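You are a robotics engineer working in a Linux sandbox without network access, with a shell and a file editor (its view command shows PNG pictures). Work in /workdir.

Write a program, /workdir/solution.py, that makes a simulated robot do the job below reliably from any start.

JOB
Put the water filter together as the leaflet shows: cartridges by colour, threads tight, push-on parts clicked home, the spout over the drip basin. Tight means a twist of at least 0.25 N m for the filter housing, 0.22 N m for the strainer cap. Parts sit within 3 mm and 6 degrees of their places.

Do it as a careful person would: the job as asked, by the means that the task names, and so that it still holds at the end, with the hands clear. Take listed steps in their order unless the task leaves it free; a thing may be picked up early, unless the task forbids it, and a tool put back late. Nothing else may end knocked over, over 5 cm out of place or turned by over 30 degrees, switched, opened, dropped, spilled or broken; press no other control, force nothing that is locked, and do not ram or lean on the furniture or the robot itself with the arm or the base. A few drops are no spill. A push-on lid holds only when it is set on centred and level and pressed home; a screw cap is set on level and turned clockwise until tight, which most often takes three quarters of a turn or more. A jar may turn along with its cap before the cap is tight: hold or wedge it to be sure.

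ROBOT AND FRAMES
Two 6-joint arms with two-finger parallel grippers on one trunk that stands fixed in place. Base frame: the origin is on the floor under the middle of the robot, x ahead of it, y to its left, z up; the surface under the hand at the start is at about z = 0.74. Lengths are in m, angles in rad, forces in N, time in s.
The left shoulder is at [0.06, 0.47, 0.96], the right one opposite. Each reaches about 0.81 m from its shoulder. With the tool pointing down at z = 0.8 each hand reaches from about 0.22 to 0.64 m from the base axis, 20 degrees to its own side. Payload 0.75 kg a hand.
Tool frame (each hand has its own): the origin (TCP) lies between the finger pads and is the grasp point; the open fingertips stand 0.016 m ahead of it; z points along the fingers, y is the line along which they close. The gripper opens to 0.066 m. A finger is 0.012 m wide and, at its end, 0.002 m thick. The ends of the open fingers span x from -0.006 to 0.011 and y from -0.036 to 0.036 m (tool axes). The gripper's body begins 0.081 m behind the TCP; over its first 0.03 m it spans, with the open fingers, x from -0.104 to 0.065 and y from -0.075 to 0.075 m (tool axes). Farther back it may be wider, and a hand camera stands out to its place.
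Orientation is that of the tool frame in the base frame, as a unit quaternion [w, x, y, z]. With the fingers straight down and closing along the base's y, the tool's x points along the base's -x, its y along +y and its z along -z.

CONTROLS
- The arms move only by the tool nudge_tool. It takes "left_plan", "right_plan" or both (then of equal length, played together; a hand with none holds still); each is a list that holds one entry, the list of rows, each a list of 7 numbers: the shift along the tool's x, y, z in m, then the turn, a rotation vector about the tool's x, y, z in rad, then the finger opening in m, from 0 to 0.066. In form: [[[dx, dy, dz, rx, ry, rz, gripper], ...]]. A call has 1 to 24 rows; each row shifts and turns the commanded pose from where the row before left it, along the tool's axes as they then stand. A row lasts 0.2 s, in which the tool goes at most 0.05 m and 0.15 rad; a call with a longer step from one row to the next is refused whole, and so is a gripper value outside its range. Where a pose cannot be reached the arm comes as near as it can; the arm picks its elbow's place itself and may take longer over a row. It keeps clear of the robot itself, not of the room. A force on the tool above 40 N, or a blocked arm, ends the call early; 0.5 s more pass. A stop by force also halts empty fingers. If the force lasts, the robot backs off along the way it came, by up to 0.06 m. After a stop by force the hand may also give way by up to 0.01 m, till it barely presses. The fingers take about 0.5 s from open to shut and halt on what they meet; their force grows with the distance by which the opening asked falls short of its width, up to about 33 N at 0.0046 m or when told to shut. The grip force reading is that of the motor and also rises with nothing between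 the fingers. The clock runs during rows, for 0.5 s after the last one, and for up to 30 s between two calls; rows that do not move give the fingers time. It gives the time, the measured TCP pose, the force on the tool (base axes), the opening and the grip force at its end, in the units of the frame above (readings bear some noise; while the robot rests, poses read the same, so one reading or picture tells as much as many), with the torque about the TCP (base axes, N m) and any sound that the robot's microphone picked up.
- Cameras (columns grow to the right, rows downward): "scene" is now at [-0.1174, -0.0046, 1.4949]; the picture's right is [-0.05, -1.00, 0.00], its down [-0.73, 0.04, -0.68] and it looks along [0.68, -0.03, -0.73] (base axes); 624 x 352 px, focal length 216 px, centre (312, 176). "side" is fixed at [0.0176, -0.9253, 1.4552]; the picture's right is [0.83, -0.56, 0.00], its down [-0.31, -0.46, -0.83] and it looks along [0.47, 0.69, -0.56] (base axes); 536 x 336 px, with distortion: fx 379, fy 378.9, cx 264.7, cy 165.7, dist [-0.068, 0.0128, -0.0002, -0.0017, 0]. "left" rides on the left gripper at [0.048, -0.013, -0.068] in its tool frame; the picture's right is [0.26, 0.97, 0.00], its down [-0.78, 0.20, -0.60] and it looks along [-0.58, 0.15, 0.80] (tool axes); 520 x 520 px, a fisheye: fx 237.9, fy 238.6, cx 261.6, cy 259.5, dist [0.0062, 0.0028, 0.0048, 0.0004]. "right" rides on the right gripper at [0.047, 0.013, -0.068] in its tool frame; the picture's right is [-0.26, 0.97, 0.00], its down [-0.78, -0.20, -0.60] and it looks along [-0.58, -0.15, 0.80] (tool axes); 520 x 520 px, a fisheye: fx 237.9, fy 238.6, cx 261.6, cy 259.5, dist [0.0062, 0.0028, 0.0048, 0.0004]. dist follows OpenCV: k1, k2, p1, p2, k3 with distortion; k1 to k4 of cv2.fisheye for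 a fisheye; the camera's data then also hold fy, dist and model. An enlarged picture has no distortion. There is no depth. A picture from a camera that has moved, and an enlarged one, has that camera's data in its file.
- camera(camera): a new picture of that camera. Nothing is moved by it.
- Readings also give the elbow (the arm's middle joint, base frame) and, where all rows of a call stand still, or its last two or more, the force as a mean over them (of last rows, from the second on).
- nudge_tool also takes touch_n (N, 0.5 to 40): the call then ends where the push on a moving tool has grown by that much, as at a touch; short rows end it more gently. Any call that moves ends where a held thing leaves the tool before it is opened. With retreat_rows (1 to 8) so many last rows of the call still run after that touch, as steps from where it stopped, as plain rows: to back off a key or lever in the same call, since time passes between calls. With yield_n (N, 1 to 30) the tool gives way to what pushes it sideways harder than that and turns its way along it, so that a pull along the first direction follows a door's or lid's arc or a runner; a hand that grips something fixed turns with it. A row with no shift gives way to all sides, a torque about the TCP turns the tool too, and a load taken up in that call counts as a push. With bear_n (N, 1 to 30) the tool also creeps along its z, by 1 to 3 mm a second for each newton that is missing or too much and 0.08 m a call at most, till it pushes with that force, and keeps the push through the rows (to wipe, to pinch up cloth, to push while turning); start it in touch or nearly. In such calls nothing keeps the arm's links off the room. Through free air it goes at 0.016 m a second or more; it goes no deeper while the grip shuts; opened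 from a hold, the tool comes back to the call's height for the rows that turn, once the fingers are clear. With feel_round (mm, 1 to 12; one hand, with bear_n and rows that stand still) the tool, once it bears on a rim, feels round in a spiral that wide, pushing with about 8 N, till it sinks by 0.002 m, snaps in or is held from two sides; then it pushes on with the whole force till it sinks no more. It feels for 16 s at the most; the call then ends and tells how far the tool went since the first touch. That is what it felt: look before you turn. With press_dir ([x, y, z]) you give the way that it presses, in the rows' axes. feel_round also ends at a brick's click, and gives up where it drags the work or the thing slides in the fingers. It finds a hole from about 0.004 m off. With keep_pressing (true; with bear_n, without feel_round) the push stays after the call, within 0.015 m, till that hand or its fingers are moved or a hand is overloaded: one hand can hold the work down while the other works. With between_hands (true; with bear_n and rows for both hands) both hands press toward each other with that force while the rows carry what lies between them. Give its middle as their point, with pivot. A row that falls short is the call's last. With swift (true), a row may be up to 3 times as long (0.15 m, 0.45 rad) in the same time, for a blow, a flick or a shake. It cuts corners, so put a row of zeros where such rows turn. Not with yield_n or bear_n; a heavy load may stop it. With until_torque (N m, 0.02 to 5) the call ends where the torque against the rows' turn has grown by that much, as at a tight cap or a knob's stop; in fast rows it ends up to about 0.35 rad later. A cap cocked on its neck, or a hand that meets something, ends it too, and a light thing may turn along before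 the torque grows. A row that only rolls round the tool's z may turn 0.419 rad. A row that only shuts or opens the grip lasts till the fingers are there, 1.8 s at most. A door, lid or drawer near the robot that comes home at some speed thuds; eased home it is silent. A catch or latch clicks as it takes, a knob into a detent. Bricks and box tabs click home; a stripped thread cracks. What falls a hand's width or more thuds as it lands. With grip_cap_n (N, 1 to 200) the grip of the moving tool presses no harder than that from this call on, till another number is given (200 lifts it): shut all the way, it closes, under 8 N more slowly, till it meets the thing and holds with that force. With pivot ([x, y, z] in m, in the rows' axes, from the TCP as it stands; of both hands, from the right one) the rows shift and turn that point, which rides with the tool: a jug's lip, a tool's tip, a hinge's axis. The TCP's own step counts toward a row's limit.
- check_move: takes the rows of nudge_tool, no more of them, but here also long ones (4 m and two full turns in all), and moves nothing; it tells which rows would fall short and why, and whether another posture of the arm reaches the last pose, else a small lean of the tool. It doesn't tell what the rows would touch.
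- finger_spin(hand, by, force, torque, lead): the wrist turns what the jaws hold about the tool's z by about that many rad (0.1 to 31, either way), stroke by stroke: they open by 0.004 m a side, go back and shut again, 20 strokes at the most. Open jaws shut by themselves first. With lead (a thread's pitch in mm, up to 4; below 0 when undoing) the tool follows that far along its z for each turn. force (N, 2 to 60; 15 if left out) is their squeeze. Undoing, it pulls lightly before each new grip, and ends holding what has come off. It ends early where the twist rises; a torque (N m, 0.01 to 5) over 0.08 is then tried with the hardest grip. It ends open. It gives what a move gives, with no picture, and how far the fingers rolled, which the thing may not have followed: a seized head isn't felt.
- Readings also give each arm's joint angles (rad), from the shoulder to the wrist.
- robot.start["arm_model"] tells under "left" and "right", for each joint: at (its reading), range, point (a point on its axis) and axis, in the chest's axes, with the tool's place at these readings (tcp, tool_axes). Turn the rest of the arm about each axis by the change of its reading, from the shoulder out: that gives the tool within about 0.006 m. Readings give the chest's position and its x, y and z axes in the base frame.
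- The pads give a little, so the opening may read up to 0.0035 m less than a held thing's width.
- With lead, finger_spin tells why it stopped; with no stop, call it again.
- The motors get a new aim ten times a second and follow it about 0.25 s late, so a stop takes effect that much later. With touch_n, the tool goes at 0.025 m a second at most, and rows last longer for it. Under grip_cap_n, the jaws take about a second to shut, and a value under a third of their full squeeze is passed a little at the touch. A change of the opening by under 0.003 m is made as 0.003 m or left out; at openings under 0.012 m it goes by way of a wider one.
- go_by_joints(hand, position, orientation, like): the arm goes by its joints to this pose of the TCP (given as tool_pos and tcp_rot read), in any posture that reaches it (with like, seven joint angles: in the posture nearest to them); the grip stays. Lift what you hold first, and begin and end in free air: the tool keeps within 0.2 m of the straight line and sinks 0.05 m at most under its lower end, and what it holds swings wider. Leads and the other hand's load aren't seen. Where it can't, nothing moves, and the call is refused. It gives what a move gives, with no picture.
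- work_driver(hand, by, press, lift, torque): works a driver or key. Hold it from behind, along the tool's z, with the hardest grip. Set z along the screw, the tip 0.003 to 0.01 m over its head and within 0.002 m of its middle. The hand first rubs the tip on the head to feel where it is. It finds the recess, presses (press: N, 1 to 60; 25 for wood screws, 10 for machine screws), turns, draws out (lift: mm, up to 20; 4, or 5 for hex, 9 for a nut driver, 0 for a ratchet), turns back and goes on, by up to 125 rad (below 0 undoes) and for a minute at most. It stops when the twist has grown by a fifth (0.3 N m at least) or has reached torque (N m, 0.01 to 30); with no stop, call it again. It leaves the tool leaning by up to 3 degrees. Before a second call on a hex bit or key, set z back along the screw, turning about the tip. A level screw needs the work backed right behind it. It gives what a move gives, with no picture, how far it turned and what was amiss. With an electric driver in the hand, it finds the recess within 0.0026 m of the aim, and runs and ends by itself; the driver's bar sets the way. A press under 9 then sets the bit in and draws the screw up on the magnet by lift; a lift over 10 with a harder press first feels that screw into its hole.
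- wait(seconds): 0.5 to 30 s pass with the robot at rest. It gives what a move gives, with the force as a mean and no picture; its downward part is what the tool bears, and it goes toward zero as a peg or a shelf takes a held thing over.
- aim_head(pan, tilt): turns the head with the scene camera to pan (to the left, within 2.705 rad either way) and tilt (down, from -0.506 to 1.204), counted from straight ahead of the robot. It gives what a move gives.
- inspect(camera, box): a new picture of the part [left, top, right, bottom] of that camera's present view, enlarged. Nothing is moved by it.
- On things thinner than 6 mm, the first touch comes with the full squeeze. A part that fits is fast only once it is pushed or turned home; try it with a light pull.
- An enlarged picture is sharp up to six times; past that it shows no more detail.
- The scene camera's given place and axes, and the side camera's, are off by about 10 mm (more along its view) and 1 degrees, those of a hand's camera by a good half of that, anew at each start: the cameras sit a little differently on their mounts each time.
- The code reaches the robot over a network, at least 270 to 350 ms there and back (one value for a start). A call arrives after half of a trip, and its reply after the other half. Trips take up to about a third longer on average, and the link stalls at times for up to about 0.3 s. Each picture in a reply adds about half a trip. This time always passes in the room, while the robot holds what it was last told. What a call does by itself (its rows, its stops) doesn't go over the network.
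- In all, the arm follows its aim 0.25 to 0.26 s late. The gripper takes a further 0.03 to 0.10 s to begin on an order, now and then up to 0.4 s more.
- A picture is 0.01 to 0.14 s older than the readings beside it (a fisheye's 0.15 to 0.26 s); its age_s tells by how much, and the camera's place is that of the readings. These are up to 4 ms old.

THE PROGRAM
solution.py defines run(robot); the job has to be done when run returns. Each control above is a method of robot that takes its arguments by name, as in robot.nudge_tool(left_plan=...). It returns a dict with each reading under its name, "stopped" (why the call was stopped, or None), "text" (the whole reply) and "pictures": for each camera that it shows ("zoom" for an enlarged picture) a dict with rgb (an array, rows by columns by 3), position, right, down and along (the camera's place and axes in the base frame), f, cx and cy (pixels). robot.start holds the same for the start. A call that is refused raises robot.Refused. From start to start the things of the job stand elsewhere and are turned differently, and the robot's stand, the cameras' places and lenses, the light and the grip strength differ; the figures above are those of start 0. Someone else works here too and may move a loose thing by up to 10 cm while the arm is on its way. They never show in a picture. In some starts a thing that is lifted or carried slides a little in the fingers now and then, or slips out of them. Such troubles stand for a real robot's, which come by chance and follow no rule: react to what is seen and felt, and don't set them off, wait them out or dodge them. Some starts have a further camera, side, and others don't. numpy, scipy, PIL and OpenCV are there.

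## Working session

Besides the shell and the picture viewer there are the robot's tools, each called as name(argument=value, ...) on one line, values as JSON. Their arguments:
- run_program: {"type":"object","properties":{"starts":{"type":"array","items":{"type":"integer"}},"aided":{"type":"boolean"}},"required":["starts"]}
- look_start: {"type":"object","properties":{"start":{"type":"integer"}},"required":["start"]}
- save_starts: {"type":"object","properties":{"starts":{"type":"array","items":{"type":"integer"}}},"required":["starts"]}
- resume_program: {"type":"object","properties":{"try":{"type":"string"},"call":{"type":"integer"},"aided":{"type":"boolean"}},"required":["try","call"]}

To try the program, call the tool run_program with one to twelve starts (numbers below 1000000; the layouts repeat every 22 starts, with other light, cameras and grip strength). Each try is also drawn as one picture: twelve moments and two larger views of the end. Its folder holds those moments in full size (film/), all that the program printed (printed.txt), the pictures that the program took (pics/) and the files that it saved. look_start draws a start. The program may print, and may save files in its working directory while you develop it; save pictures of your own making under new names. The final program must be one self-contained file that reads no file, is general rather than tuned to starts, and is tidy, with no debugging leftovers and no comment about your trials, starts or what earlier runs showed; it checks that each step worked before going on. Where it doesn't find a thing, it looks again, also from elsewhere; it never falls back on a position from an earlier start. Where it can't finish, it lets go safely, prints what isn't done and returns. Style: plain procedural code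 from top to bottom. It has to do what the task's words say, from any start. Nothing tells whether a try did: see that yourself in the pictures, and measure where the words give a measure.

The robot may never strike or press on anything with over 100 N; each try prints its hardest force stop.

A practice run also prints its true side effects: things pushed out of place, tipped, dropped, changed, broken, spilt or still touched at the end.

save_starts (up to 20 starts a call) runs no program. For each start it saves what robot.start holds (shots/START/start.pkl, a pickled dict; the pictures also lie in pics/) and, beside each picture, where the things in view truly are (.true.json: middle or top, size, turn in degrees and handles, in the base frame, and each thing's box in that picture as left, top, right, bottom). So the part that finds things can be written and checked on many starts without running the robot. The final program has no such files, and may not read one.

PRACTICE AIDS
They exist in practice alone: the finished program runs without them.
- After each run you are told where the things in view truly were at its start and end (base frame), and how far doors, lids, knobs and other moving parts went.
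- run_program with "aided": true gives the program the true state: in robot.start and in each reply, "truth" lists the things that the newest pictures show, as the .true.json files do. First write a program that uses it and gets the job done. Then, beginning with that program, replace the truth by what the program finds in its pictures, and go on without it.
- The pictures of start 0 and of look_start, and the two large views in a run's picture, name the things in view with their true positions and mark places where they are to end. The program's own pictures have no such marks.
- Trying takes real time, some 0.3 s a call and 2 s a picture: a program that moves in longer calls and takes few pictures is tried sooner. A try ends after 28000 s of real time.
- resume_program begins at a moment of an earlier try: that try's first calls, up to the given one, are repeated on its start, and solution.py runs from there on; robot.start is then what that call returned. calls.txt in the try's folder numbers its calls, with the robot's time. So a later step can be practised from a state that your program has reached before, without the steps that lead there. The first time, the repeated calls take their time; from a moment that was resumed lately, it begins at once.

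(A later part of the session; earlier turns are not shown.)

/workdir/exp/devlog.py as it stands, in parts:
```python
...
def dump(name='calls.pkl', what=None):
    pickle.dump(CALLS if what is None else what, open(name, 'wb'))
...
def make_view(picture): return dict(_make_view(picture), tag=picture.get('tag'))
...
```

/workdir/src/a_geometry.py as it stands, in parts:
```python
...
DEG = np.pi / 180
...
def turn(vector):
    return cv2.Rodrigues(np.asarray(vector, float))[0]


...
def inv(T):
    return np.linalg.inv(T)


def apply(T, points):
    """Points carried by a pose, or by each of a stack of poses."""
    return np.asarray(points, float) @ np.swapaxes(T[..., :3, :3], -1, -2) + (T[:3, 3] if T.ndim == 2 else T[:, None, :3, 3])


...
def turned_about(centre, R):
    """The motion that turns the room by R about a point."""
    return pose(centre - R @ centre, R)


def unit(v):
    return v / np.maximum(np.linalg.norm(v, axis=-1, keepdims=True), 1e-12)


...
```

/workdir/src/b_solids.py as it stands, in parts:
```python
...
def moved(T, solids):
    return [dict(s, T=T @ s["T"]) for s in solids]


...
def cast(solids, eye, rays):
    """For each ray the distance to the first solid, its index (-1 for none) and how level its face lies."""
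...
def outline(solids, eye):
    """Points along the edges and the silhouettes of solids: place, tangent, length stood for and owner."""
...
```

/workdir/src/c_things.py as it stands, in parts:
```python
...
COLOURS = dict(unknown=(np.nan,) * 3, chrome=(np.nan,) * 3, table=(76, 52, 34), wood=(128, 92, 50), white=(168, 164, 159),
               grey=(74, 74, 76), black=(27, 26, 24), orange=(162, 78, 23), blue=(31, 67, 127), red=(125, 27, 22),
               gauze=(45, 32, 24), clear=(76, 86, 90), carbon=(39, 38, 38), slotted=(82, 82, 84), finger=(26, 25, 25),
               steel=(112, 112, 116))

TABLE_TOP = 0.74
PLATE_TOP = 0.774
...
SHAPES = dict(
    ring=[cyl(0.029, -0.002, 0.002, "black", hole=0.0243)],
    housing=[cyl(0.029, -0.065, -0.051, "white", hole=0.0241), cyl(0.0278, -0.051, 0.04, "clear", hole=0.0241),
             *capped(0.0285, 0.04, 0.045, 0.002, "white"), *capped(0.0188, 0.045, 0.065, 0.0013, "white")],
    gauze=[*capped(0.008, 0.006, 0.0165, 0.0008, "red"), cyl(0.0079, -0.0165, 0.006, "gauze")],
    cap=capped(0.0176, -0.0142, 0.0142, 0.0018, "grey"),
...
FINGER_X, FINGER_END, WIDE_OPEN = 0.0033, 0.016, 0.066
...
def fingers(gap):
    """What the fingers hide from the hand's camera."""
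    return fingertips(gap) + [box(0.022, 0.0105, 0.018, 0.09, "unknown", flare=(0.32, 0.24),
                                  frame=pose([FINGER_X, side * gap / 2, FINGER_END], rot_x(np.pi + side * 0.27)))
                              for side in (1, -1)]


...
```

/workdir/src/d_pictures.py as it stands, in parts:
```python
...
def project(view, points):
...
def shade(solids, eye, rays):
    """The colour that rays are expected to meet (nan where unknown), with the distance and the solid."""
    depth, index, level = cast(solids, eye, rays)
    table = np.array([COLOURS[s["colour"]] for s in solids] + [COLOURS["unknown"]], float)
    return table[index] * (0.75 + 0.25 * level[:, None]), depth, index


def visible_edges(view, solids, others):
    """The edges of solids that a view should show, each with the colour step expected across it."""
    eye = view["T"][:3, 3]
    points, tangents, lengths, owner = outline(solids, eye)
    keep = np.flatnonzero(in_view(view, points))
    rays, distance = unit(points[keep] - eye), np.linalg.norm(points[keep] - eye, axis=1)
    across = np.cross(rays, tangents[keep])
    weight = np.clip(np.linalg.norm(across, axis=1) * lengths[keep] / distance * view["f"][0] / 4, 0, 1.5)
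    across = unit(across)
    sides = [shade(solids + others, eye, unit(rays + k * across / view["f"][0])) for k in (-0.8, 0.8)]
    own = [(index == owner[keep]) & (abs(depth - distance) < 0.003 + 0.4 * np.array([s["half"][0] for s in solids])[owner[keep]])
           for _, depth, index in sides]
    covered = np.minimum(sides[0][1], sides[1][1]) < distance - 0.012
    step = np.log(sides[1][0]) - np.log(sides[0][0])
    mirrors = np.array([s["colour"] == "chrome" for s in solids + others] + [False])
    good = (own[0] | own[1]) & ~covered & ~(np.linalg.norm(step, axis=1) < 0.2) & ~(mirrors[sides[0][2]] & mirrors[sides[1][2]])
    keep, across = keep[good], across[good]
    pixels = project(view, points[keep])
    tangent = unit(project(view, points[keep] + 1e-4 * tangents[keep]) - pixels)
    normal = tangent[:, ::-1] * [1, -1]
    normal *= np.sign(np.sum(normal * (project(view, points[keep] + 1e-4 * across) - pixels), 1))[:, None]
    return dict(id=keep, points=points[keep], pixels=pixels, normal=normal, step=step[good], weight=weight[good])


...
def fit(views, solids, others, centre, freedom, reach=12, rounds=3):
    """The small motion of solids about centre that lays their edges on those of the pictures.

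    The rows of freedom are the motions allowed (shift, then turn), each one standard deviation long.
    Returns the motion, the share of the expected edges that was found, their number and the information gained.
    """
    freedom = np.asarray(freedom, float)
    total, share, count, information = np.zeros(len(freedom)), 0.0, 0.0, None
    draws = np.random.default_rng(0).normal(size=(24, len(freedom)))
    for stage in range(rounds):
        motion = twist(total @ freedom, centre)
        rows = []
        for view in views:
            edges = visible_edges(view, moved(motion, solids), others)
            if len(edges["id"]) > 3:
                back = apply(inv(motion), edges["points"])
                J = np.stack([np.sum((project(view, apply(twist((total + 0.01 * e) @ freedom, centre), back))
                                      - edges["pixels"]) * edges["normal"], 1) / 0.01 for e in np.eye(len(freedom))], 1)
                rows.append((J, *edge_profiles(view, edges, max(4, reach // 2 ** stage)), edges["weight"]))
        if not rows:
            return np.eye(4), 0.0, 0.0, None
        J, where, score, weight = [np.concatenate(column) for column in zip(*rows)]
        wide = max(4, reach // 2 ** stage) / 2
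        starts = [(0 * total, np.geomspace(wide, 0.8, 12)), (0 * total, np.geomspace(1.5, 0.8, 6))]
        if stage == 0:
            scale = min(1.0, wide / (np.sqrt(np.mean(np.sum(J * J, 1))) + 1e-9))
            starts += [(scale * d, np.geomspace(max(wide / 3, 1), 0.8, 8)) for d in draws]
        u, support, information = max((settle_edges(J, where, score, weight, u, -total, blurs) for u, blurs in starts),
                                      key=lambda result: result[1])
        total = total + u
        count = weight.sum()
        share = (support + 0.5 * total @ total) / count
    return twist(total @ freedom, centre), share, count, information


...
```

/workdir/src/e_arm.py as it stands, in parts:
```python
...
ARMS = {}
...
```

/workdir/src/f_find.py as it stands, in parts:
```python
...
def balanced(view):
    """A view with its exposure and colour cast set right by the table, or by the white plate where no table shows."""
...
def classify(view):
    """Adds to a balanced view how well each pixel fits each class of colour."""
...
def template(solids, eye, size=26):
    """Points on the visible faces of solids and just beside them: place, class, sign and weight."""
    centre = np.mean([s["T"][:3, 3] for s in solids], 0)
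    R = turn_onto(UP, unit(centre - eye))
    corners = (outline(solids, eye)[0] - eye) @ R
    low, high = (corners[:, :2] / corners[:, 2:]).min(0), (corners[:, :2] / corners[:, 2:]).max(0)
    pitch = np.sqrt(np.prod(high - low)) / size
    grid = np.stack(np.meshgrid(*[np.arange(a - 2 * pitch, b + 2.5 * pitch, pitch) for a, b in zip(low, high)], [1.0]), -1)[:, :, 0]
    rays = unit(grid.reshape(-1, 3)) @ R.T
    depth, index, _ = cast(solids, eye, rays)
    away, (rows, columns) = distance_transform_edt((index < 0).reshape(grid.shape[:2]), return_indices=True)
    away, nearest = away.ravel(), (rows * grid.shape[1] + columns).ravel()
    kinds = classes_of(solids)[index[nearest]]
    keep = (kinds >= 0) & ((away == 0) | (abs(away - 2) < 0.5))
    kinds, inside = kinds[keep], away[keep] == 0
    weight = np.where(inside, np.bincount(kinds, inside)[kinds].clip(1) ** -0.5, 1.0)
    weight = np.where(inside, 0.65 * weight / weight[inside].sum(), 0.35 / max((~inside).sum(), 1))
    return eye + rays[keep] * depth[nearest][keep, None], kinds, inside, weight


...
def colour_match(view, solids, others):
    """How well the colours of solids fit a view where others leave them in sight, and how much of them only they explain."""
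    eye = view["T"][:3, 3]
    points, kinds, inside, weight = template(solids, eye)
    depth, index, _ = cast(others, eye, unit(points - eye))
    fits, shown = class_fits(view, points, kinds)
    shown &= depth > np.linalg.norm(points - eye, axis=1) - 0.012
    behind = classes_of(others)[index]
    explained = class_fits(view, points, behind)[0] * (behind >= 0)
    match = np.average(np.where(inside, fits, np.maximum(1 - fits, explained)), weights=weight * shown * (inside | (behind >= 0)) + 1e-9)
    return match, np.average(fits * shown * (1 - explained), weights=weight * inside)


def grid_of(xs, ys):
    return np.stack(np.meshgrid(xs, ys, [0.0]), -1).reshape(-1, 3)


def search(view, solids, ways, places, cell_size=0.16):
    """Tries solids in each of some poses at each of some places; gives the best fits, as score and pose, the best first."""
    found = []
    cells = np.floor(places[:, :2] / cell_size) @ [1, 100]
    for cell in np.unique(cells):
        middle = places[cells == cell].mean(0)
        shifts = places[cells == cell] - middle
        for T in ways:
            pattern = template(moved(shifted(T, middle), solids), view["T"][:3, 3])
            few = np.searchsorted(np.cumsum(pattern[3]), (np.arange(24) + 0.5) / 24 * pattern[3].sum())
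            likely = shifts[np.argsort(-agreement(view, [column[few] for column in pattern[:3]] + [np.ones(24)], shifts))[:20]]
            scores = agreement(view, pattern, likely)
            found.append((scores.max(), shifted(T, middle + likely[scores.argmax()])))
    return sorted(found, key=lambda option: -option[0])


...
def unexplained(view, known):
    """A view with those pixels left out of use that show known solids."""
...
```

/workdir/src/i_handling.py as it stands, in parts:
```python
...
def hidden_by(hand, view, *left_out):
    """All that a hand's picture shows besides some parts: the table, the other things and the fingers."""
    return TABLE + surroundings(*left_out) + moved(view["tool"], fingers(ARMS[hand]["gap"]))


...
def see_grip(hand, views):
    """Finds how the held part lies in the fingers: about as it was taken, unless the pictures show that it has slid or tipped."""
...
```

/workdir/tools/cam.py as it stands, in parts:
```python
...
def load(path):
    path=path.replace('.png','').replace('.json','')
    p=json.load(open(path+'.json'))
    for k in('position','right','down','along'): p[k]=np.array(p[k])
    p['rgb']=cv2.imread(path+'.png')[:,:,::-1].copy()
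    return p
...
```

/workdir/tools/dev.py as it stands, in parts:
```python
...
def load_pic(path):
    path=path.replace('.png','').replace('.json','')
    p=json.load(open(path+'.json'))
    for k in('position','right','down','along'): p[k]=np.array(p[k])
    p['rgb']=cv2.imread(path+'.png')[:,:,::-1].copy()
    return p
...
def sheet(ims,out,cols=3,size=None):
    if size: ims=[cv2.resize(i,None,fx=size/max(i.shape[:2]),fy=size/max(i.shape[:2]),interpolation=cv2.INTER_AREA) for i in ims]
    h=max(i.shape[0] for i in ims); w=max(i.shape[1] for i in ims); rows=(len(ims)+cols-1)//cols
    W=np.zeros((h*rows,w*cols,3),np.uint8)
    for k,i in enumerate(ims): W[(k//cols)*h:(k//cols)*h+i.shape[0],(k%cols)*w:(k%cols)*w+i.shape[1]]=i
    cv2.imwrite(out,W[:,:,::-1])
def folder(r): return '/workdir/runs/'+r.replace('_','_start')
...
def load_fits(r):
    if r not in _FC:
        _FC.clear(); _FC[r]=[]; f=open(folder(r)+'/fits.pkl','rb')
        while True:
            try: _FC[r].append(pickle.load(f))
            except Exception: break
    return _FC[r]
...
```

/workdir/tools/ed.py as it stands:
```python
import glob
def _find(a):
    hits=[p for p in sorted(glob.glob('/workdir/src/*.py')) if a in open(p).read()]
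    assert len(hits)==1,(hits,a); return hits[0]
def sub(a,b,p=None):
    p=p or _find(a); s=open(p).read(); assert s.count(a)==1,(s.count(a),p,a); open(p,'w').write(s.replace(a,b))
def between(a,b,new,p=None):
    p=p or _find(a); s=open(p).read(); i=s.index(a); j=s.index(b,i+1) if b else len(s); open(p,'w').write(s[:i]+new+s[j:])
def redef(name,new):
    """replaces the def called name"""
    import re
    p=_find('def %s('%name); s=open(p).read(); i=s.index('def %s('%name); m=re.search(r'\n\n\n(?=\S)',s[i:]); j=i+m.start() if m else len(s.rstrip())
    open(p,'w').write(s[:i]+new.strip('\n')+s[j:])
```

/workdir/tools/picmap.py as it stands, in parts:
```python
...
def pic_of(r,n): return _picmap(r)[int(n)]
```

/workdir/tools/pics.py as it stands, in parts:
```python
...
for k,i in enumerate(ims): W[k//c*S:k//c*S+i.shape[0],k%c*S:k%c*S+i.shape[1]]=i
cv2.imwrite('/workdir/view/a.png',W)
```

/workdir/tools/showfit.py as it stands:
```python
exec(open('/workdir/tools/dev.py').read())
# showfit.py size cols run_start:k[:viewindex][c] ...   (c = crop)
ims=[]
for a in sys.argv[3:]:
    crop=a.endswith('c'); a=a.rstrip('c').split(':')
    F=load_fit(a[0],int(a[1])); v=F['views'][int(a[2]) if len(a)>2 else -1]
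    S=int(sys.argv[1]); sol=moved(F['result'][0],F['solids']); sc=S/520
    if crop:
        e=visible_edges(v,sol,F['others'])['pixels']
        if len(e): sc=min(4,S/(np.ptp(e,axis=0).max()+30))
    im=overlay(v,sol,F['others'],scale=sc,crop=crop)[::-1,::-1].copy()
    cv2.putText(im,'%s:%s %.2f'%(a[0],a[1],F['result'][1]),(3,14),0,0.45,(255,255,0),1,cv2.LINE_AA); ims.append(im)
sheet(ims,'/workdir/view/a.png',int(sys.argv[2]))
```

```bash
cd /workdir; cat > /tmp/e1.py <<'EOF'
exec(open('/workdir/tools/ed.py').read())
sub("""    corners = (outline(solids, eye)[0] - eye) @ R
    low, high = (corners[:, :2] / corners[:, 2:]).min(0), (corners[:, :2] / corners[:, 2:]).max(0)
    pitch = np.sqrt(np.prod(high - low)) / size
""","""    corners = (outline(solids, eye)[0] - eye) @ R
    corners = np.clip(corners[:, :2] / np.maximum(corners[:, 2:], 1e-4), -1.5, 1.5)
    low, high = corners.min(0), corners.max(0)
    pitch = max(np.sqrt(np.prod(high - low)), 0.1 * (high - low).max(), 1e-3) / size
""")
sub("""    points, kinds, inside, weight = template(solids, eye)
    depth, index, _ = cast(others, eye, unit(points - eye))
""","""    points, kinds, inside, weight = template(solids, eye)
    if not inside.any():
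        return 0.0, 0.0
    depth, index, _ = cast(others, eye, unit(points - eye))
""")
sub("""            few = np.searchsorted(""","""            if not pattern[2].any():
                continue
            few = np.searchsorted(""")
sub("0.65 * weight / weight[inside].sum(), 0.35","0.65 * weight / (weight[inside].sum() + 1e-9), 0.35")
EOF
python3 /tmp/e1.py; grep -A12 Traceback runs/024_start{88,90,102,104}/log.txt | grep -v "^--" | cut -c1-150 | grep -i "error\|in s" | head -20; ls runs/024_start88 runs/023_start77; python3 - <<'EOF'
import pickle
C=pickle.load(open('/workdir/runs/024_start94/calls.pkl','rb'))
c=[c for c in C if c['name']=='inspect'][30]
print(c['reply']['truth'][0])
EOF
```

```text
runs/023_start77:
calls.pkl
calls.txt
ck_100.pkl
ck_139.pkl
ck_174.pkl
ck_207.pkl
ck_246.pkl
ck_336.pkl
ck_51.pkl
film
film.png
fitlog.txt
fits.pkl
log.txt
lowerlog.txt
pics
printed.txt
solution.py

runs/024_start88:
calls.pkl
calls.txt
ck_100.pkl
ck_127.pkl
ck_172.pkl
ck_200.pkl
ck_222.pkl
ck_268.pkl
ck_371.pkl
ck_485.pkl
ck_51.pkl
film
film.png
fitlog.txt
fits.pkl
log.txt
lowerlog.txt
pics
printed.txt
solution.py
{'name': 'seal ring', 'centre': [0.559, 0.031, 0.776], 'size': [0.058, 0.058, 0.004], 'yaw': -21.0, 'tilt': 0, 'foot_top_z': [0.774, 0.778]}
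```

```bash
cd /workdir; cat > tools/gripset.py <<'EOF'
# gripset.py RUNS: collect see_grip cases -> view/gripset.pkl
exec(open('/workdir/tools/dev.py').read())
NAMES={'seal ring':'ring','sediment cartridge':'sediment','carbon cartridge':'carbon','membrane cartridge':'membrane','gauze strainer':'gauze','drip basin':'basin','drip grid':'grid','filter housing':'housing','strainer cap':'cap','inlet elbow':'elbow','tap knob':'knob','swan-neck spout':'spout'}
def kind_of(solids):
    for k,s in SHAPES.items():
        if len(s)==len(solids) and all(a['colour']==b['colour'] and np.allclose(a['half'],b['half']) for a,b in zip(s,solids)): return k
what=sys.argv[1]; out=[]
for r in sys.argv[2:]:
    F=load_fits(r); lines=[l for l in open(folder(r)+'/fitlog.txt') if what in l]
    C={c['n']:c for c in pickle.load(open(folder(r)+'/calls.pkl','rb'))}
    by={}
    for l in lines:
        k=int(l.split()[1])
        if k<len(F): by.setdefault(F[k]['n'],[]).append(k)
    for n,ks in by.items():
        ks=[k for k in ks if kind_of(F[k]['solids'])]
        if not ks or n not in C: continue
        f=F[ks[0]]; kind=kind_of(f['solids'])
        T=f['solids'][0]['T']@inv(SHAPES[kind][0]['T'])
        tr=[t for m in (n,n-1) for t in C[m]['reply'].get('truth') or [] if NAMES.get(t['name'])==kind]
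        t=min(tr,key=lambda t:np.linalg.norm(np.array(t['centre'])-T[:3,3])) if tr else None
        out.append(dict(run=r,n=n,k=ks[0],kind=kind,T=T,views=f['views'],others=f['others'],truth=t,fits=[(F[k]['result'][1],F[k]['result'][2],F[k]['result'][0]@F[k]['solids'][0]['T']@inv(SHAPES[kind][0]['T'])) for k in ks]))
pickle.dump(out,open('/workdir/view/%s.pkl'%what,'wb')); print(len(out))
import collections; print(collections.Counter(o['kind'] for o in out))
EOF
R="023_69 023_70 023_73 023_77 024_88 024_90 024_91 024_92 024_94 024_98 024_102 024_104"; python3 tools/gripset.py see_grip $R; python3 tools/gripset.py seated $R
python3 - <<'EOF'
import pickle,numpy as np
S=pickle.load(open('/workdir/view/see_grip.pkl','rb'))
tilt=lambda T:np.degrees(np.arccos(min(1,T[2,2])))
for i,s in enumerate(S):
    if s['truth'] is None: continue
    f=s['fits']; sc=[a*min(b/60,1) for a,b,_ in f]; j=1+int(np.argmax(sc[1:])); ch=j if sc[j]>1.1*sc[0]+0.02 else 0
    T=f[ch][2] if sc[ch]>0.3 else s['T']
    tt=s['truth']['tilt']
    if abs(tilt(T)-tt)>4 or abs(tilt(s['T'])-tt)>6: print(i,s['run'],s['n'],s['kind'],'true',tt,'prior %.0f'%tilt(s['T']),'firm %.2f n%d'%f[0][:2],'slid %.2f n%d t%.0f'%(*f[j][:2],tilt(f[j][2])),'BAD' if abs(tilt(T)-tt)>4 else '')
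EOF
```

```text
515
Counter({'ring': 116, 'housing': 101, 'gauze': 85, 'elbow': 81, 'membrane': 33, 'carbon': 30, 'sediment': 23, 'cap': 13, 'knob': 10, 'basin': 10, 'grid': 9, 'spout': 4})
140
Counter({'ring': 38, 'housing': 29, 'elbow': 15, 'sediment': 12, 'carbon': 12, 'membrane': 12, 'gauze': 5, 'cap': 5, 'knob': 5, 'basin': 3, 'grid': 2, 'spout': 2})
9 023_69 183 ring true 18 prior 0 firm 0.16 n260 slid 0.88 n233 t18 
40 023_69 1079 grid true 11 prior 1 firm 0.58 n1193 slid 0.74 n1196 t11 
43 023_69 1115 grid true 9 prior 0 firm 0.66 n1168 slid 0.78 n1187 t8 
141 023_77 283 membrane true 27 prior 0 firm 0.19 n422 slid 0.26 n406 t7 BAD
142 023_77 286 membrane true 28 prior 1 firm 0.19 n417 slid 0.22 n416 t7 BAD
143 023_77 289 membrane true 27 prior 0 firm 0.16 n416 slid 0.20 n402 t7 BAD
144 023_77 307 membrane true 27 prior 1 firm 0.19 n415 slid 0.21 n415 t5 BAD
159 024_88 513 housing true 4 prior 0 firm 0.35 n257 slid 0.45 n134 t54 BADTraceback (most recent call last):
  File "<stdin>", line 6, in <module>
    return _wrapfunc(a, 'argmax', axis=axis, out=out, **kwds)
    return _wrapit(obj, method, *args, **kwds)
    result = getattr(arr, method)(*args, **kwds)
ValueError: attempt to get argmax of an empty sequence
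```

```bash
cd /workdir; python3 - <<'EOF'
import pickle,numpy as np
S=pickle.load(open('/workdir/view/see_grip.pkl','rb'))
tilt=lambda T:np.degrees(np.arccos(min(1,T[2,2])))
for i,s in enumerate(S):
    if s['truth'] is None or len(s['fits'])<2: continue
    f=s['fits']; sc=[a*min(b/60,1) for a,b,_ in f]; j=1+int(np.argmax(sc[1:])); ch=j if sc[j]>1.1*sc[0]+0.02 else 0
    T=f[ch][2] if sc[ch]>0.3 else s['T']
    tt=s['truth']['tilt']
    if i>150 and (abs(tilt(T)-tt)>5 or abs(tilt(s['T'])-tt)>8): print(i,s['run'][4:],s['n'],'k%d'%s['k'],s['kind'],'true',tt,'prior %.0f'%tilt(s['T']),'firm %.2f n%d'%f[0][:2],'slid %.2f n%d t%.0f'%(*f[j][:2],tilt(f[j][2])),'BAD' if abs(tilt(T)-tt)>5 else '')
EOF
```

```text
159 88 513 k167 housing true 4 prior 0 firm 0.35 n257 slid 0.45 n134 t54 BAD
301 92 801 k303 elbow true 3 prior 0 firm 0.45 n116 slid 0.59 n111 t16 BAD
302 92 805 k311 elbow true 16 prior 1 firm 0.65 n74 slid 0.71 n69 t2 BAD
303 92 808 k314 elbow true 17 prior 0 firm 0.63 n68 slid 0.65 n74 t2 BAD
304 92 814 k317 elbow true 18 prior 1 firm 0.64 n74 slid 0.68 n74 t2 BAD
305 92 820 k320 elbow true 21 prior 1 firm 0.62 n60 slid 0.71 n53 t2 BAD
306 92 826 k323 elbow true 25 prior 1 firm 0.61 n59 slid 0.69 n58 t3 BAD
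307 92 832 k326 elbow true 27 prior 1 firm 0.65 n53 slid 0.68 n51 t3 BAD
308 92 838 k329 elbow true 32 prior 1 firm 0.62 n62 slid 0.71 n52 t2 BAD
309 92 841 k332 elbow true 32 prior 1 firm 0.51 n52 slid 0.58 n49 t36 BAD
329 94 608 k236 gauze true 1 prior 0 firm 0.41 n272 slid 0.49 n112 t41 BAD
330 94 611 k244 gauze true 40 prior 1 firm 0.46 n41 slid 0.61 n86 t37 
332 94 634 k255 gauze true 1 prior 0 firm 0.42 n266 slid 0.53 n106 t34 BAD
333 94 637 k263 gauze true 34 prior 1 firm 0.41 n40 slid 0.47 n64 t18 BAD
334 94 639 k270 gauze true 16 prior 0 firm 0.53 n64 slid 0.71 n90 t14 
336 94 663 k276 gauze true 0 prior 0 firm 0.43 n262 slid 0.55 n105 t40 BAD
337 94 666 k284 gauze true 39 prior 0 firm 0.44 n40 slid 0.55 n72 t32 BAD
340 94 693 k297 gauze true 1 prior 0 firm 0.44 n254 slid 0.55 n102 t39 BAD
341 94 696 k305 gauze true 39 prior 0 firm 0.42 n38 slid 0.60 n81 t35 
343 94 721 k316 gauze true 1 prior 0 firm 0.39 n255 slid 0.52 n104 t41 BAD
344 94 724 k324 gauze true 41 prior 1 firm 0.42 n38 slid 0.46 n62 t23 BAD
345 94 726 k331 gauze true 18 prior 0 firm 0.54 n62 slid 0.73 n87 t16 
347 94 750 k337 gauze true 1 prior 0 firm 0.40 n256 slid 0.56 n104 t39 BAD
348 94 753 k345 gauze true 39 prior 1 firm 0.46 n38 slid 0.61 n82 t36 
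350 94 779 k356 gauze true 1 prior 0 firm 0.41 n259 slid 0.57 n103 t41 BAD
351 94 782 k364 gauze true 40 prior 1 firm 0.44 n38 slid 0.52 n57 t21 BAD
352 94 784 k371 gauze true 19 prior 0 firm 0.51 n65 slid 0.71 n88 t17 
354 94 810 k377 gauze true 1 prior 0 firm 0.44 n252 slid 0.55 n104 t41 BAD
355 94 813 k385 gauze true 41 prior 0 firm 0.46 n38 slid 0.51 n62 t25 BAD
356 94 815 k392 gauze true 16 prior 0 firm 0.54 n64 slid 0.74 n88 t14 
358 94 840 k398 gauze true 1 prior 0 firm 0.43 n252 slid 0.54 n104 t39 BAD
359 94 843 k406 gauze true 39 prior 0 firm 0.46 n38 slid 0.47 n60 t18 BAD
360 94 845 k413 gauze true 22 prior 0 firm 0.53 n60 slid 0.70 n86 t19 
362 94 870 k419 gauze true 1 prior 0 firm 0.41 n256 slid 0.56 n104 t38 BAD
363 94 873 k427 gauze true 38 prior 0 firm 0.45 n38 slid 0.52 n59 t21 BAD
364 94 875 k434 gauze true 17 prior 0 firm 0.52 n64 slid 0.71 n89 t15 
366 94 899 k440 gauze true 1 prior 0 firm 0.39 n259 slid 0.57 n105 t38 BAD
367 94 902 k448 gauze true 38 prior 0 firm 0.50 n38 slid 0.50 n62 t20 BAD
368 94 904 k455 gauze true 18 prior 0 firm 0.54 n64 slid 0.75 n91 t16 
370 94 928 k461 gauze true 1 prior 0 firm 0.41 n254 slid 0.56 n104 t38 BAD
371 94 931 k469 gauze true 37 prior 1 firm 0.47 n38 slid 0.62 n87 t35 
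373 94 955 k480 gauze true 1 prior 1 firm 0.41 n256 slid 0.58 n104 t34 BAD
374 94 958 k488 gauze true 33 prior 0 firm 0.49 n39 slid 0.69 n88 t32 
376 94 982 k499 gauze true 1 prior 0 firm 0.43 n254 slid 0.58 n101 t35 BAD
377 94 985 k507 gauze true 34 prior 1 firm 0.45 n38 slid 0.44 n63 t17 BAD
378 94 987 k514 gauze true 18 prior 0 firm 0.50 n63 slid 0.71 n89 t15 
380 94 1013 k520 gauze true 1 prior 0 firm 0.40 n258 slid 0.53 n103 t45 BAD
381 94 1016 k528 gauze true 45 prior 0 firm 0.41 n38 slid 0.53 n67 t37 BAD
384 94 1042 k541 gauze true 1 prior 0 firm 0.41 n250 slid 0.56 n102 t37 BAD
385 94 1045 k549 gauze true 37 prior 0 firm 0.43 n38 slid 0.45 n59 t15 BAD
386 94 1047 k556 gauze true 22 prior 0 firm 0.51 n59 slid 0.68 n86 t20 
388 94 1073 k562 gauze true 1 prior 0 firm 0.42 n255 slid 0.56 n105 t38 BAD
389 94 1076 k570 gauze true 38 prior 1 firm 0.48 n39 slid 0.63 n88 t35 
391 94 1100 k581 gauze true 1 prior 0 firm 0.40 n258 slid 0.56 n103 t38 BAD
392 94 1103 k589 gauze true 38 prior 0 firm 0.48 n38 slid 0.51 n61 t21 BAD
393 94 1105 k596 gauze true 17 prior 0 firm 0.55 n64 slid 0.74 n90 t15 
395 94 1130 k602 gauze true 1 prior 0 firm 0.41 n250 slid 0.58 n102 t39 BAD
396 94 1133 k610 gauze true 39 prior 0 firm 0.46 n38 slid 0.54 n63 t27 BAD
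397 94 1135 k617 gauze true 12 prior 0 firm 0.56 n72 slid 0.73 n87 t11 
399 94 1159 k623 gauze true 0 prior 0 firm 0.41 n256 slid 0.56 n104 t39 BAD
400 94 1162 k631 gauze true 39 prior 0 firm 0.46 n39 slid 0.60 n83 t36 
450 102 684 k320 gauze true 0 prior 0 firm 0.43 n236 slid 0.62 n92 t46 BAD
451 102 687 k328 gauze true 45 prior 0 firm 0.44 n33 slid 0.50 n51 t22 BAD
452 102 689 k335 gauze true 23 prior 0 firm 0.51 n53 slid 0.65 n79 t21 
454 102 713 k346 gauze true 1 prior 1 firm 0.25 n199 slid 0.50 n100 t30 BAD
455 102 717 k354 gauze true 30 prior 1 firm 0.53 n99 slid 0.54 n100 t1 BAD
456 102 723 k357 gauze true 54 prior 0 firm 0.48 n101 slid 0.46 n108 t9 BAD
```

```bash
cd /workdir; cat > tools/showcase.py <<'EOF'
# showcase.py set size cols idx... : raw crop of both views of stored cases
exec(open('/workdir/tools/dev.py').read())
S=pickle.load(open('/workdir/view/%s.pkl'%sys.argv[1],'rb')); size=int(sys.argv[2]); ims=[]
for a in sys.argv[4:]:
    s=S[int(a)]; v=s['views'][-1]; v=dict(make_view(load_pic(pic_of(s['run'],v['tag'].split('_')[0]))),**v)
    sol=moved(s['T'],SHAPES[s['kind']]); px=project(v,outline(sol,v['T'][:3,3])[0])
    mid=(px.min(0)+px.max(0))/2; half=np.ptp(px,axis=0).max()/2*1.35+5; sc=size/(2*half)
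    for draw_ in (0,1):
        M=np.array([[sc,0,size/2-sc*mid[0]],[0,sc,size/2-sc*mid[1]]])
        im=cv2.warpAffine(np.uint8(np.clip(v['image']*1.3,0,255)),M,(size,size),flags=cv2.INTER_CUBIC)
        if draw_:
            e=visible_edges(v,sol,s['others'])
            for p,st in zip(e['pixels'],e['step']): cv2.circle(im,tuple(np.int32(M@[*p,1])),1,(0,255,0) if not np.isnan(st[0]) else (255,0,255),-1)
        im=im[::-1,::-1].copy(); cv2.putText(im,'%s %s:%d'%(a,s['run'],s['n']),(3,14),0,0.45,(255,255,0),1,cv2.LINE_AA); ims.append(im)
sheet(ims,'/workdir/view/a.png',int(sys.argv[3]))
EOF
python3 - <<'EOF'
import pickle,numpy as np
S=pickle.load(open('/workdir/view/see_grip.pkl','rb'))
import collections
d=collections.defaultdict(list)
for i,s in enumerate(S):
    if s['kind'] in('gauze','elbow'): d[s['kind'],s['run']].append(i)
for k,v in d.items(): print(k,v[:6],len(v))
EOF
python3 tools/showcase.py see_grip 260 6 329 450 454 301 159
```

```text
('gauze', '023_69') [30] 1
('elbow', '023_69') [34, 35] 2
('gauze', '024_90') [189, 190] 2
('elbow', '024_90') [198, 199, 200, 201, 202, 203] 58
('gauze', '024_92') [296] 1
('elbow', '024_92') [300, 301, 302, 303, 304, 305] 10
('gauze', '024_94') [329, 330, 331, 332, 333, 334] 73
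('gauze', '024_102') [450, 451, 452, 453, 454, 455] 7
('elbow', '024_102') [464, 465, 466, 467, 468, 469] 7
('gauze', '024_104') [498] 1
('elbow', '024_104') [504, 505, 506, 507] 4
```

```bash
cd /workdir; python3 tools/showcase.py see_grip 260 6 329 450 30 189 296 498 34 198 301 464 504 159
```

```text
(no output)
```

View /workdir/view/a.png

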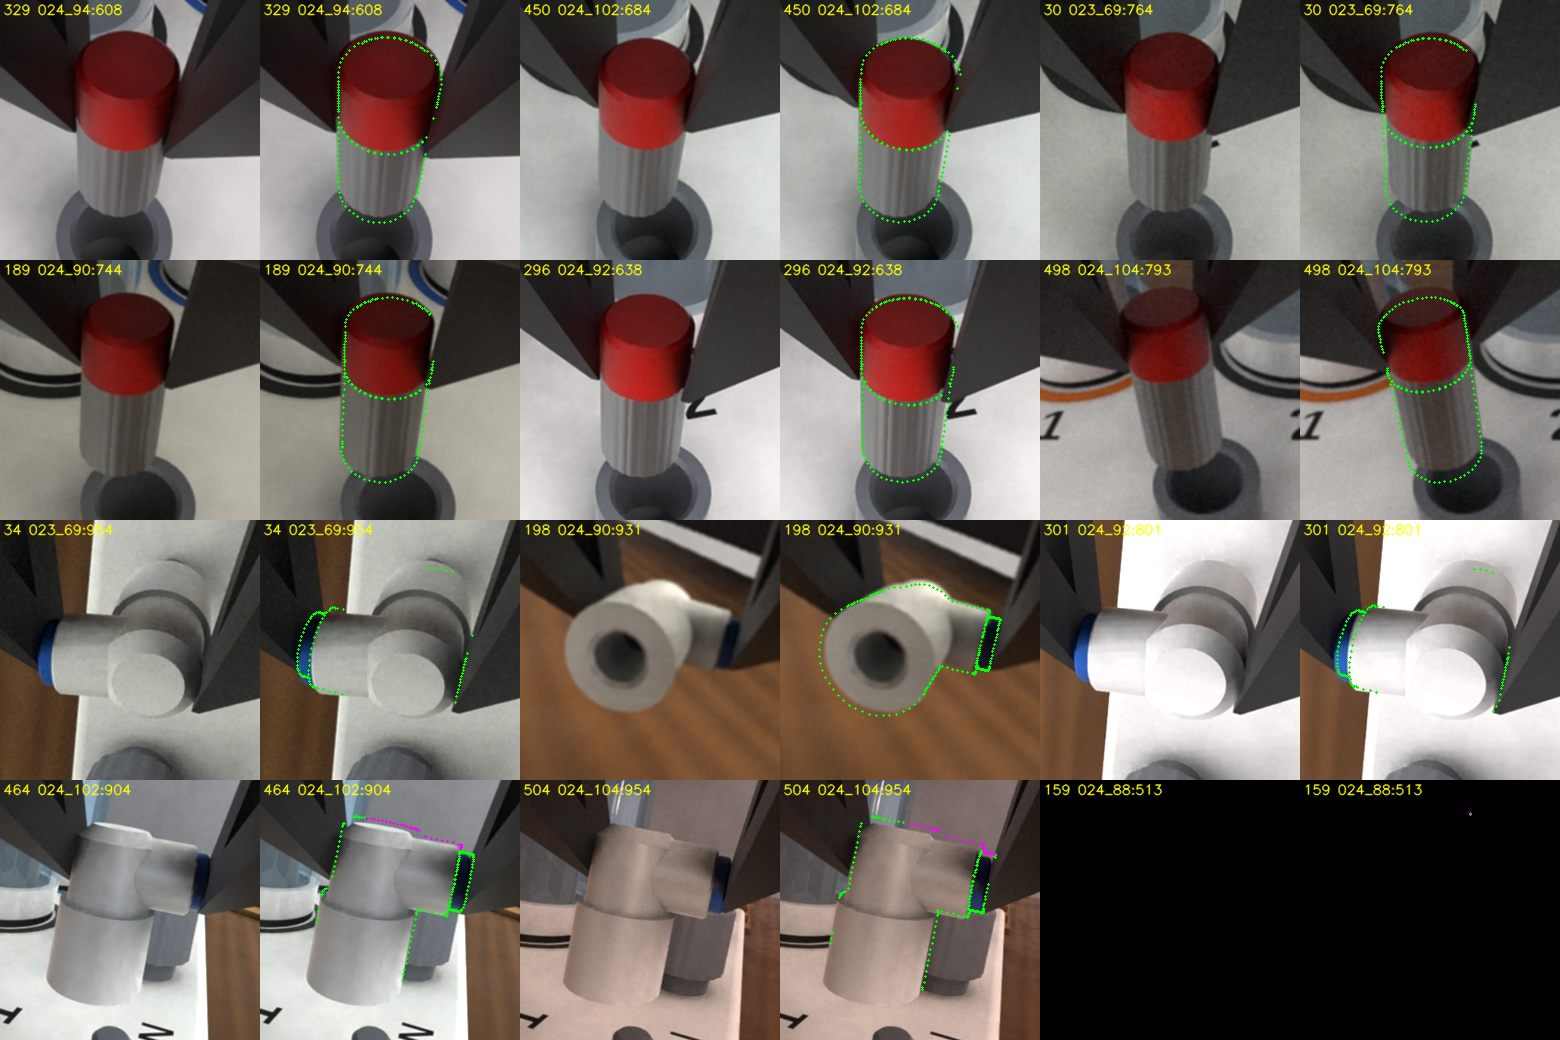

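```bash
cd /workdir; cat > /tmp/e2.py <<'EOF'
exec(open('/workdir/tools/ed.py').read())
sub("""    table = np.array([COLOURS[s["colour"]] for s in solids] + [COLOURS["unknown"]], float)
""","""    table = np.array([COLOURS["unknown" if s["colour"] in MIRRORS else s["colour"]] for s in solids] + [COLOURS["unknown"]], float)
""")
sub("""    mirrors = np.array([s["colour"] == "chrome" for s in solids + others] + [False])
    good = (own[0] | own[1]) & ~covered & ~(np.linalg.norm(step, axis=1) < 0.2) & ~(mirrors[sides[0][2]] & mirrors[sides[1][2]])
""","""    colours = np.array([s["colour"] for s in solids + others] + ["unknown"])[[sides[0][2], sides[1][2]]]
    step[(colours == "white").all(0) & (np.maximum(sides[0][1], sides[1][1]) > distance + 0.004)] = np.nan
    good = (own[0] | own[1]) & ~covered & ~(np.linalg.norm(step, axis=1) < 0.2) & ~np.isin(colours, MIRRORS).all(0)
""")
sub('''    """The edges of solids that a view should show, each with the colour step expected across it."""''',
    '''    """The edges of solids that a view should show, each with the colour step expected across it (nan where it may be any)."""''')
sub("""               steel=(112, 112, 116))
""","""               steel=(112, 112, 116))
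MIRRORS = ("chrome", "gauze")
""")
redef('see_grip','''
def fit_held(views, kind, T, others):
    """Where a held part is: about at T, unless the pictures show that it has slid or tipped. None if they don't show it."""
    at, solids = views[0]["tool"], SHAPES[kind]
    pinch = apply(at, [FINGER_X, 0, 0.008])

    def laid(guess, spread, reach):
        freedom = np.diag(spread) @ np.kron(np.eye(2), at[:3, :3].T)
        motion, share, count, _ = fit(views, moved(guess, solids), others, pinch, freedom, reach)
        return (share - 0.2) * count ** 0.75, share * min(count / 60, 1), motion @ guess

    firm, guesses = laid(T, [0.001, 0.0005, 0.001, 0.003, 0.01, 0.008], 10), [T]
    if firm[1] < 0.48:
        ways = [turned_about(pinch, turn(angle * DEG * at[:3, 1])) @ T for angle in range(-54, 55, 6)]
        places = grid_of(np.arange(-0.012, 0.013, 0.002), np.arange(-0.006, 0.031, 0.002)) @ at[:3, [0, 2, 1]].T
        guesses += [T for _, T in search(unexplained(classify(balanced(views[0])), others), solids, ways, places, np.inf)[:5]]
    slid = max([laid(guess, [0.004, 0.0007, 0.004, 0.03, 0.12, 0.05], 32) for guess in guesses], key=lambda option: option[0])
    _, share, T = slid if slid[0] > firm[0] and slid[1] > 1.1 * firm[1] + 0.02 else firm
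    return T if share > 0.3 else None


def see_grip(hand, views):
    """Notes how the held part lies in the fingers. A ring that is squashed out of shape is taken to lie as it was gripped."""
    arm, at = ARMS[hand], views[0]["tool"]
    if arm["holds"]["kind"] != "ring" or arm["gap"] > 0.05:
        T = fit_held(views, arm["holds"]["kind"], at @ arm["grip"], hidden_by(hand, views[0]))
        arm["grip"] = arm["grip"] if T is None else inv(at) @ T
''')
EOF
python3 /tmp/e2.py
cat > tools/griptest.py <<'EOF'
# griptest.py kinds|all [part/2] : replay fit_held on stored cases
exec(open('/workdir/tools/dev.py').read())
import collections,time
S=pickle.load(open('/workdir/view/see_grip.pkl','rb'))
tilt=lambda T:np.degrees(np.arccos(min(1,T[2,2])))
_fit=fit; RES=[]
def fit(*a,**k):
    r=_fit(*a,**k); RES.append(r); return r
def views_of(s): return [dict(make_view(load_pic(pic_of(s['run'],v['tag'].split('_')[0]))),**v) for v in s['views']]
cnt=collections.Counter(); stats=collections.defaultdict(list)
for i,s in enumerate(S):
    if s['truth'] is None or not(sys.argv[1]=='all' or s['kind'] in sys.argv[1].split(',')): continue
    tt=s['truth']['tilt']; odd=abs(tilt(s['T'])-tt)>8
    cnt[s['kind'],s['run'],odd]+=1
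    if cnt[s['kind'],s['run'],odd]>(3 if s['kind'] in('gauze','elbow','housing') or odd else 1) and i!=159: continue
    RES.clear(); T=fit_held(views_of(s),s['kind'],s['T'],s['others']); Tn=s['T'] if T is None else T
    err=abs(tilt(Tn)-tt)
    if not odd: stats[s['kind']].append((s['fits'][0][0],RES[0][1],RES[0][2]/s['fits'][0][1],err))
    if err>4 or odd or T is None: print(i,s['run'],s['n'],s['kind'],'true',tt,'prior %.0f'%tilt(s['T']),'got %s'%('None' if T is None else '%.0f'%tilt(T)),' '.join('%.2f/%d'%r[1:3] for r in RES),'BAD' if err>4 else '')
for k,v in stats.items(): v=np.array(v); print(k,len(v),'old share %.2f new %.2f (min %.2f) count x%.2f tilt err %.1f'%(v[:,0].mean(),v[:,1].mean(),v[:,1].min(),v[:,2].mean(),v[:,3].mean()))
EOF
(time python3 tools/griptest.py gauze,elbow,grid,spout,cap,knob,basin) > /tmp/g1.txt 2>&1 & python3 tools/griptest.py housing,membrane,sediment,carbon,ring > /tmp/g2.txt 2>&1; wait; cat /tmp/g1.txt /tmp/g2.txt
```

```text
40 023_69 1079 grid true 11 prior 1 got 11 0.58/1193 0.74/1196 
43 023_69 1115 grid true 9 prior 0 got 8 0.66/1168 0.78/1187 
301 024_92 801 elbow true 3 prior 0 got 18 0.31/218 0.46/222 0.41/225 0.43/218 0.43/240 0.45/235 0.43/217 BAD
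302 024_92 805 elbow true 16 prior 1 got 0 0.56/210 0.60/205 BAD
303 024_92 808 elbow true 17 prior 0 got 2 0.49/208 0.59/205 BAD
304 024_92 814 elbow true 18 prior 1 got 3 0.50/210 0.59/204 BAD
330 024_94 611 gauze true 40 prior 1 got 24 0.46/41 0.46/41 0.45/41 0.46/41 0.47/43 0.46/41 0.48/67 BAD
333 024_94 637 gauze true 34 prior 1 got 21 0.41/40 0.42/39 0.39/37 0.46/41 0.40/38 0.39/38 0.52/62 BAD
334 024_94 639 gauze true 16 prior 0 got 14 0.55/64 0.68/89 
451 024_102 687 gauze true 45 prior 0 got 18 0.46/33 0.47/34 0.46/34 0.43/31 0.46/33 0.49/48 0.55/37 BAD
452 024_102 689 gauze true 23 prior 0 got 21 0.54/53 0.54/54 0.51/34 0.50/33 0.54/52 0.52/34 0.65/80 
455 024_102 717 gauze true 30 prior 1 got 1 0.54/99 0.54/100 BAD
459 024_102 836 spout true 96 prior 93 got 100 0.51/139 0.62/136 BAD
gauze 11 old share 0.46 new 0.68 (min 0.60) count x0.99 tilt err 0.8
cap 5 old share 0.66 new 0.66 (min 0.58) count x1.00 tilt err 0.4
knob 5 old share 0.64 new 0.64 (min 0.50) count x1.00 tilt err 0.4
elbow 13 old share 0.54 new 0.50 (min 0.29) count x1.43 tilt err 1.9
basin 4 old share 0.60 new 0.60 (min 0.58) count x1.00 tilt err 0.6
grid 3 old share 0.63 new 0.63 (min 0.51) count x1.00 tilt err 0.5
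spout 2 old share 0.40 new 0.40 (min 0.29) count x1.00 tilt err 2.4

real	0m12.634s
user	0m12.039s
sys	0m0.371s
0 023_69 85 ring true 0 prior 0 got None 0.09/243 0.15/230 0.26/175 0.21/200 0.21/200 0.18/321 0.22/233 
9 023_69 183 ring true 18 prior 0 got 18 0.16/260 0.88/233 0.88/234 0.88/234 0.23/158 0.26/144 0.89/232 
45 023_70 84 ring true 1 prior 0 got None 0.13/238 0.13/239 0.26/173 0.22/188 0.24/176 0.21/212 0.22/230 
105 023_73 86 ring true 1 prior 0 got None 0.12/223 0.14/208 0.11/156 0.12/153 0.22/249 0.23/208 0.27/158 
129 023_77 83 ring true 0 prior 0 got None 0.11/235 0.13/235 0.11/152 0.20/163 0.23/202 0.13/184 0.17/198 
141 023_77 283 membrane true 27 prior 0 got 28 0.18/424 0.16/432 0.34/144 0.36/153 0.76/354 0.78/359 0.78/359 
142 023_77 286 membrane true 28 prior 1 got 28 0.18/420 0.25/418 0.36/144 0.44/160 0.76/358 0.76/359 0.76/359 
143 023_77 289 membrane true 27 prior 0 got 28 0.17/423 0.20/414 0.36/144 0.35/144 0.76/354 0.77/360 0.77/360 
160 024_88 517 housing true 61 prior 89 got 92 0.29/65 0.39/69 0.09/178 0.11/98 0.22/107 0.18/98 0.14/143 BAD
ring 12 old share 0.54 new 0.54 (min 0.09) count x1.00 tilt err 0.4
sediment 12 old share 0.72 new 0.71 (min 0.64) count x1.02 tilt err 0.5
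carbon 12 old share 0.62 new 0.62 (min 0.50) count x1.00 tilt err 0.6
membrane 12 old share 0.64 new 0.65 (min 0.28) count x1.00 tilt err 0.5
housing 34 old share 0.48 new 0.52 (min 0.08) count x1.12 tilt err 0.7
```

```bash
cd /workdir; cp src/d_pictures.py /tmp/d_old.py; python3 - <<'EOF'
exec(open('/workdir/tools/ed.py').read())
sub("""    step[(colours == "white").all(0) & (np.maximum(sides[0][1], sides[1][1]) > distance + 0.004)] = np.nan
""","""    step[(colours == "white").all(0) & (np.linalg.norm(step, axis=1) < 0.2)] = np.nan
""")
EOF
python3 tools/griptest.py elbow & python3 tools/griptest.py housing > /tmp/g2.txt; wait; cat /tmp/g2.txt; python3 tools/showcase.py see_grip 260 6 34 301 303 464 504 200 159 160 161
```

```text
302 024_92 805 elbow true 16 prior 1 got 0 0.36/455 0.38/452 0.33/393 0.38/452 0.31/491 0.29/480 0.34/484 BAD
303 024_92 808 elbow true 17 prior 0 got 15 0.36/454 0.52/505 0.29/494 0.37/452 0.37/453 0.27/457 0.28/499 
304 024_92 814 elbow true 18 prior 1 got 17 0.36/456 0.54/509 0.37/457 0.35/418 0.30/338 0.32/490 0.20/548 
elbow 13 old share 0.54 new 0.42 (min 0.33) count x2.52 tilt err 0.6
160 024_88 517 housing true 61 prior 89 got 92 0.31/69 0.39/69 0.08/253 0.11/123 0.21/131 0.20/139 0.17/145 BAD
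housing 34 old share 0.48 new 0.39 (min 0.07) count x2.14 tilt err 0.7
```

```bash
cd /workdir; python3 - <<'EOF'
exec(open('/workdir/tools/ed.py').read())
sub("""    step[(colours == "white").all(0) & (np.linalg.norm(step, axis=1) < 0.2)] = np.nan
""","""    faint = (colours == "white").all(0) & (np.linalg.norm(step, axis=1) < 0.2) & (distance < 0.2)
    step[faint] = np.nan
""")
sub("step=step[good], weight=weight[good])","step=step[good], weight=weight[good],\n                count=weight[good] @ np.where(faint[good], 0.55, 1))")
sub("""        rows = []
        for view in views:""","""        rows, count = [], 0.0
        for view in views:""")
sub("""edges["weight"]))
""","""edges["weight"]))
                count += edges["count"]
""")
sub("""        count = weight.sum()
""","")
sub("total, share, count, information = np.zeros(len(freedom)), 0.0, 0.0, None","total = np.zeros(len(freedom))")
EOF
python3 tools/griptest.py elbow & python3 tools/griptest.py housing > /tmp/g2.txt; wait; cat /tmp/g2.txt; grep -n "call 513" runs/024_start88/fitlog.txt | cut -c1-120; python3 tools/showfit.py 500 3 024_88:167:0 024_88:167:1 024_88:168:1
```

```text
302 024_92 805 elbow true 16 prior 1 got 0 0.56/291 0.60/289 BAD
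303 024_92 808 elbow true 17 prior 0 got 15 0.55/292 0.81/324 
304 024_92 814 elbow true 18 prior 1 got 17 0.55/293 0.84/326 
elbow 13 old share 0.54 new 0.56 (min 0.44) count x1.83 tilt err 0.7
160 024_88 517 housing true 61 prior 89 got 92 0.31/67 0.39/69 0.10/216 0.11/114 0.23/117 0.23/123 0.19/130 BAD
housing 34 old share 0.48 new 0.50 (min 0.08) count x1.63 tilt err 0.7
168:fit 167 call 513 see_grip/laid: 6 solids share 0.35 n 257 move [ 2.2 -1.1  0.4] [-0.7 -1.1  0. ]
169:fit 168 call 513 see_grip/laid: 6 solids share 0.36 n 270 move [ 2.4 -1.   0.8] [-1.5 -2.   0.1]
170:fit 169 call 513 see_grip/laid: 6 solids share 0.45 n 134 move [-1.2  1.2  3.5] [ 3.7 -1.3 -0.4]
171:fit 170 call 513 see_grip/laid: 6 solids share 0.24 n 348 move [ 1.1  0.5 -8.9] [ 1.5 -2.4  3. ]
172:fit 171 call 513 see_grip/laid: 6 solids share 0.29 n 308 move [ 4.9 -2.4 -2.7] [4.1 5.5 0.3]
173:fit 172 call 513 see_grip/laid: 6 solids share 0.20 n 369 move [ 3.4 -0.9  1.4] [5.9 2.9 0.8]
174:fit 173 call 513 see_grip/laid: 6 solids share 0.29 n 311 move [-5.8  1.7 -0.2] [ 1.5 -1.2 -0.3]
175:fit 174 call 513 g/see_base: 17 solids share 0.00 n 0 move [0. 0. 0.] [0. 0. 0.]
176:fit 175 call 513 spot/verify: 44 solids share 0.00 n 0 move [0. 0. 0.] [0. 0. 0.]
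177:fit 176 call 513 spot/verify: 44 solids share 0.00 n 3 move [ 0. -0.  0.] [-0.  0.  0.]
178:fit 177 call 513 spot/verify: 44 solids share 0.00 n 0 move [0. 0. 0.] [0. 0. 0.]
```

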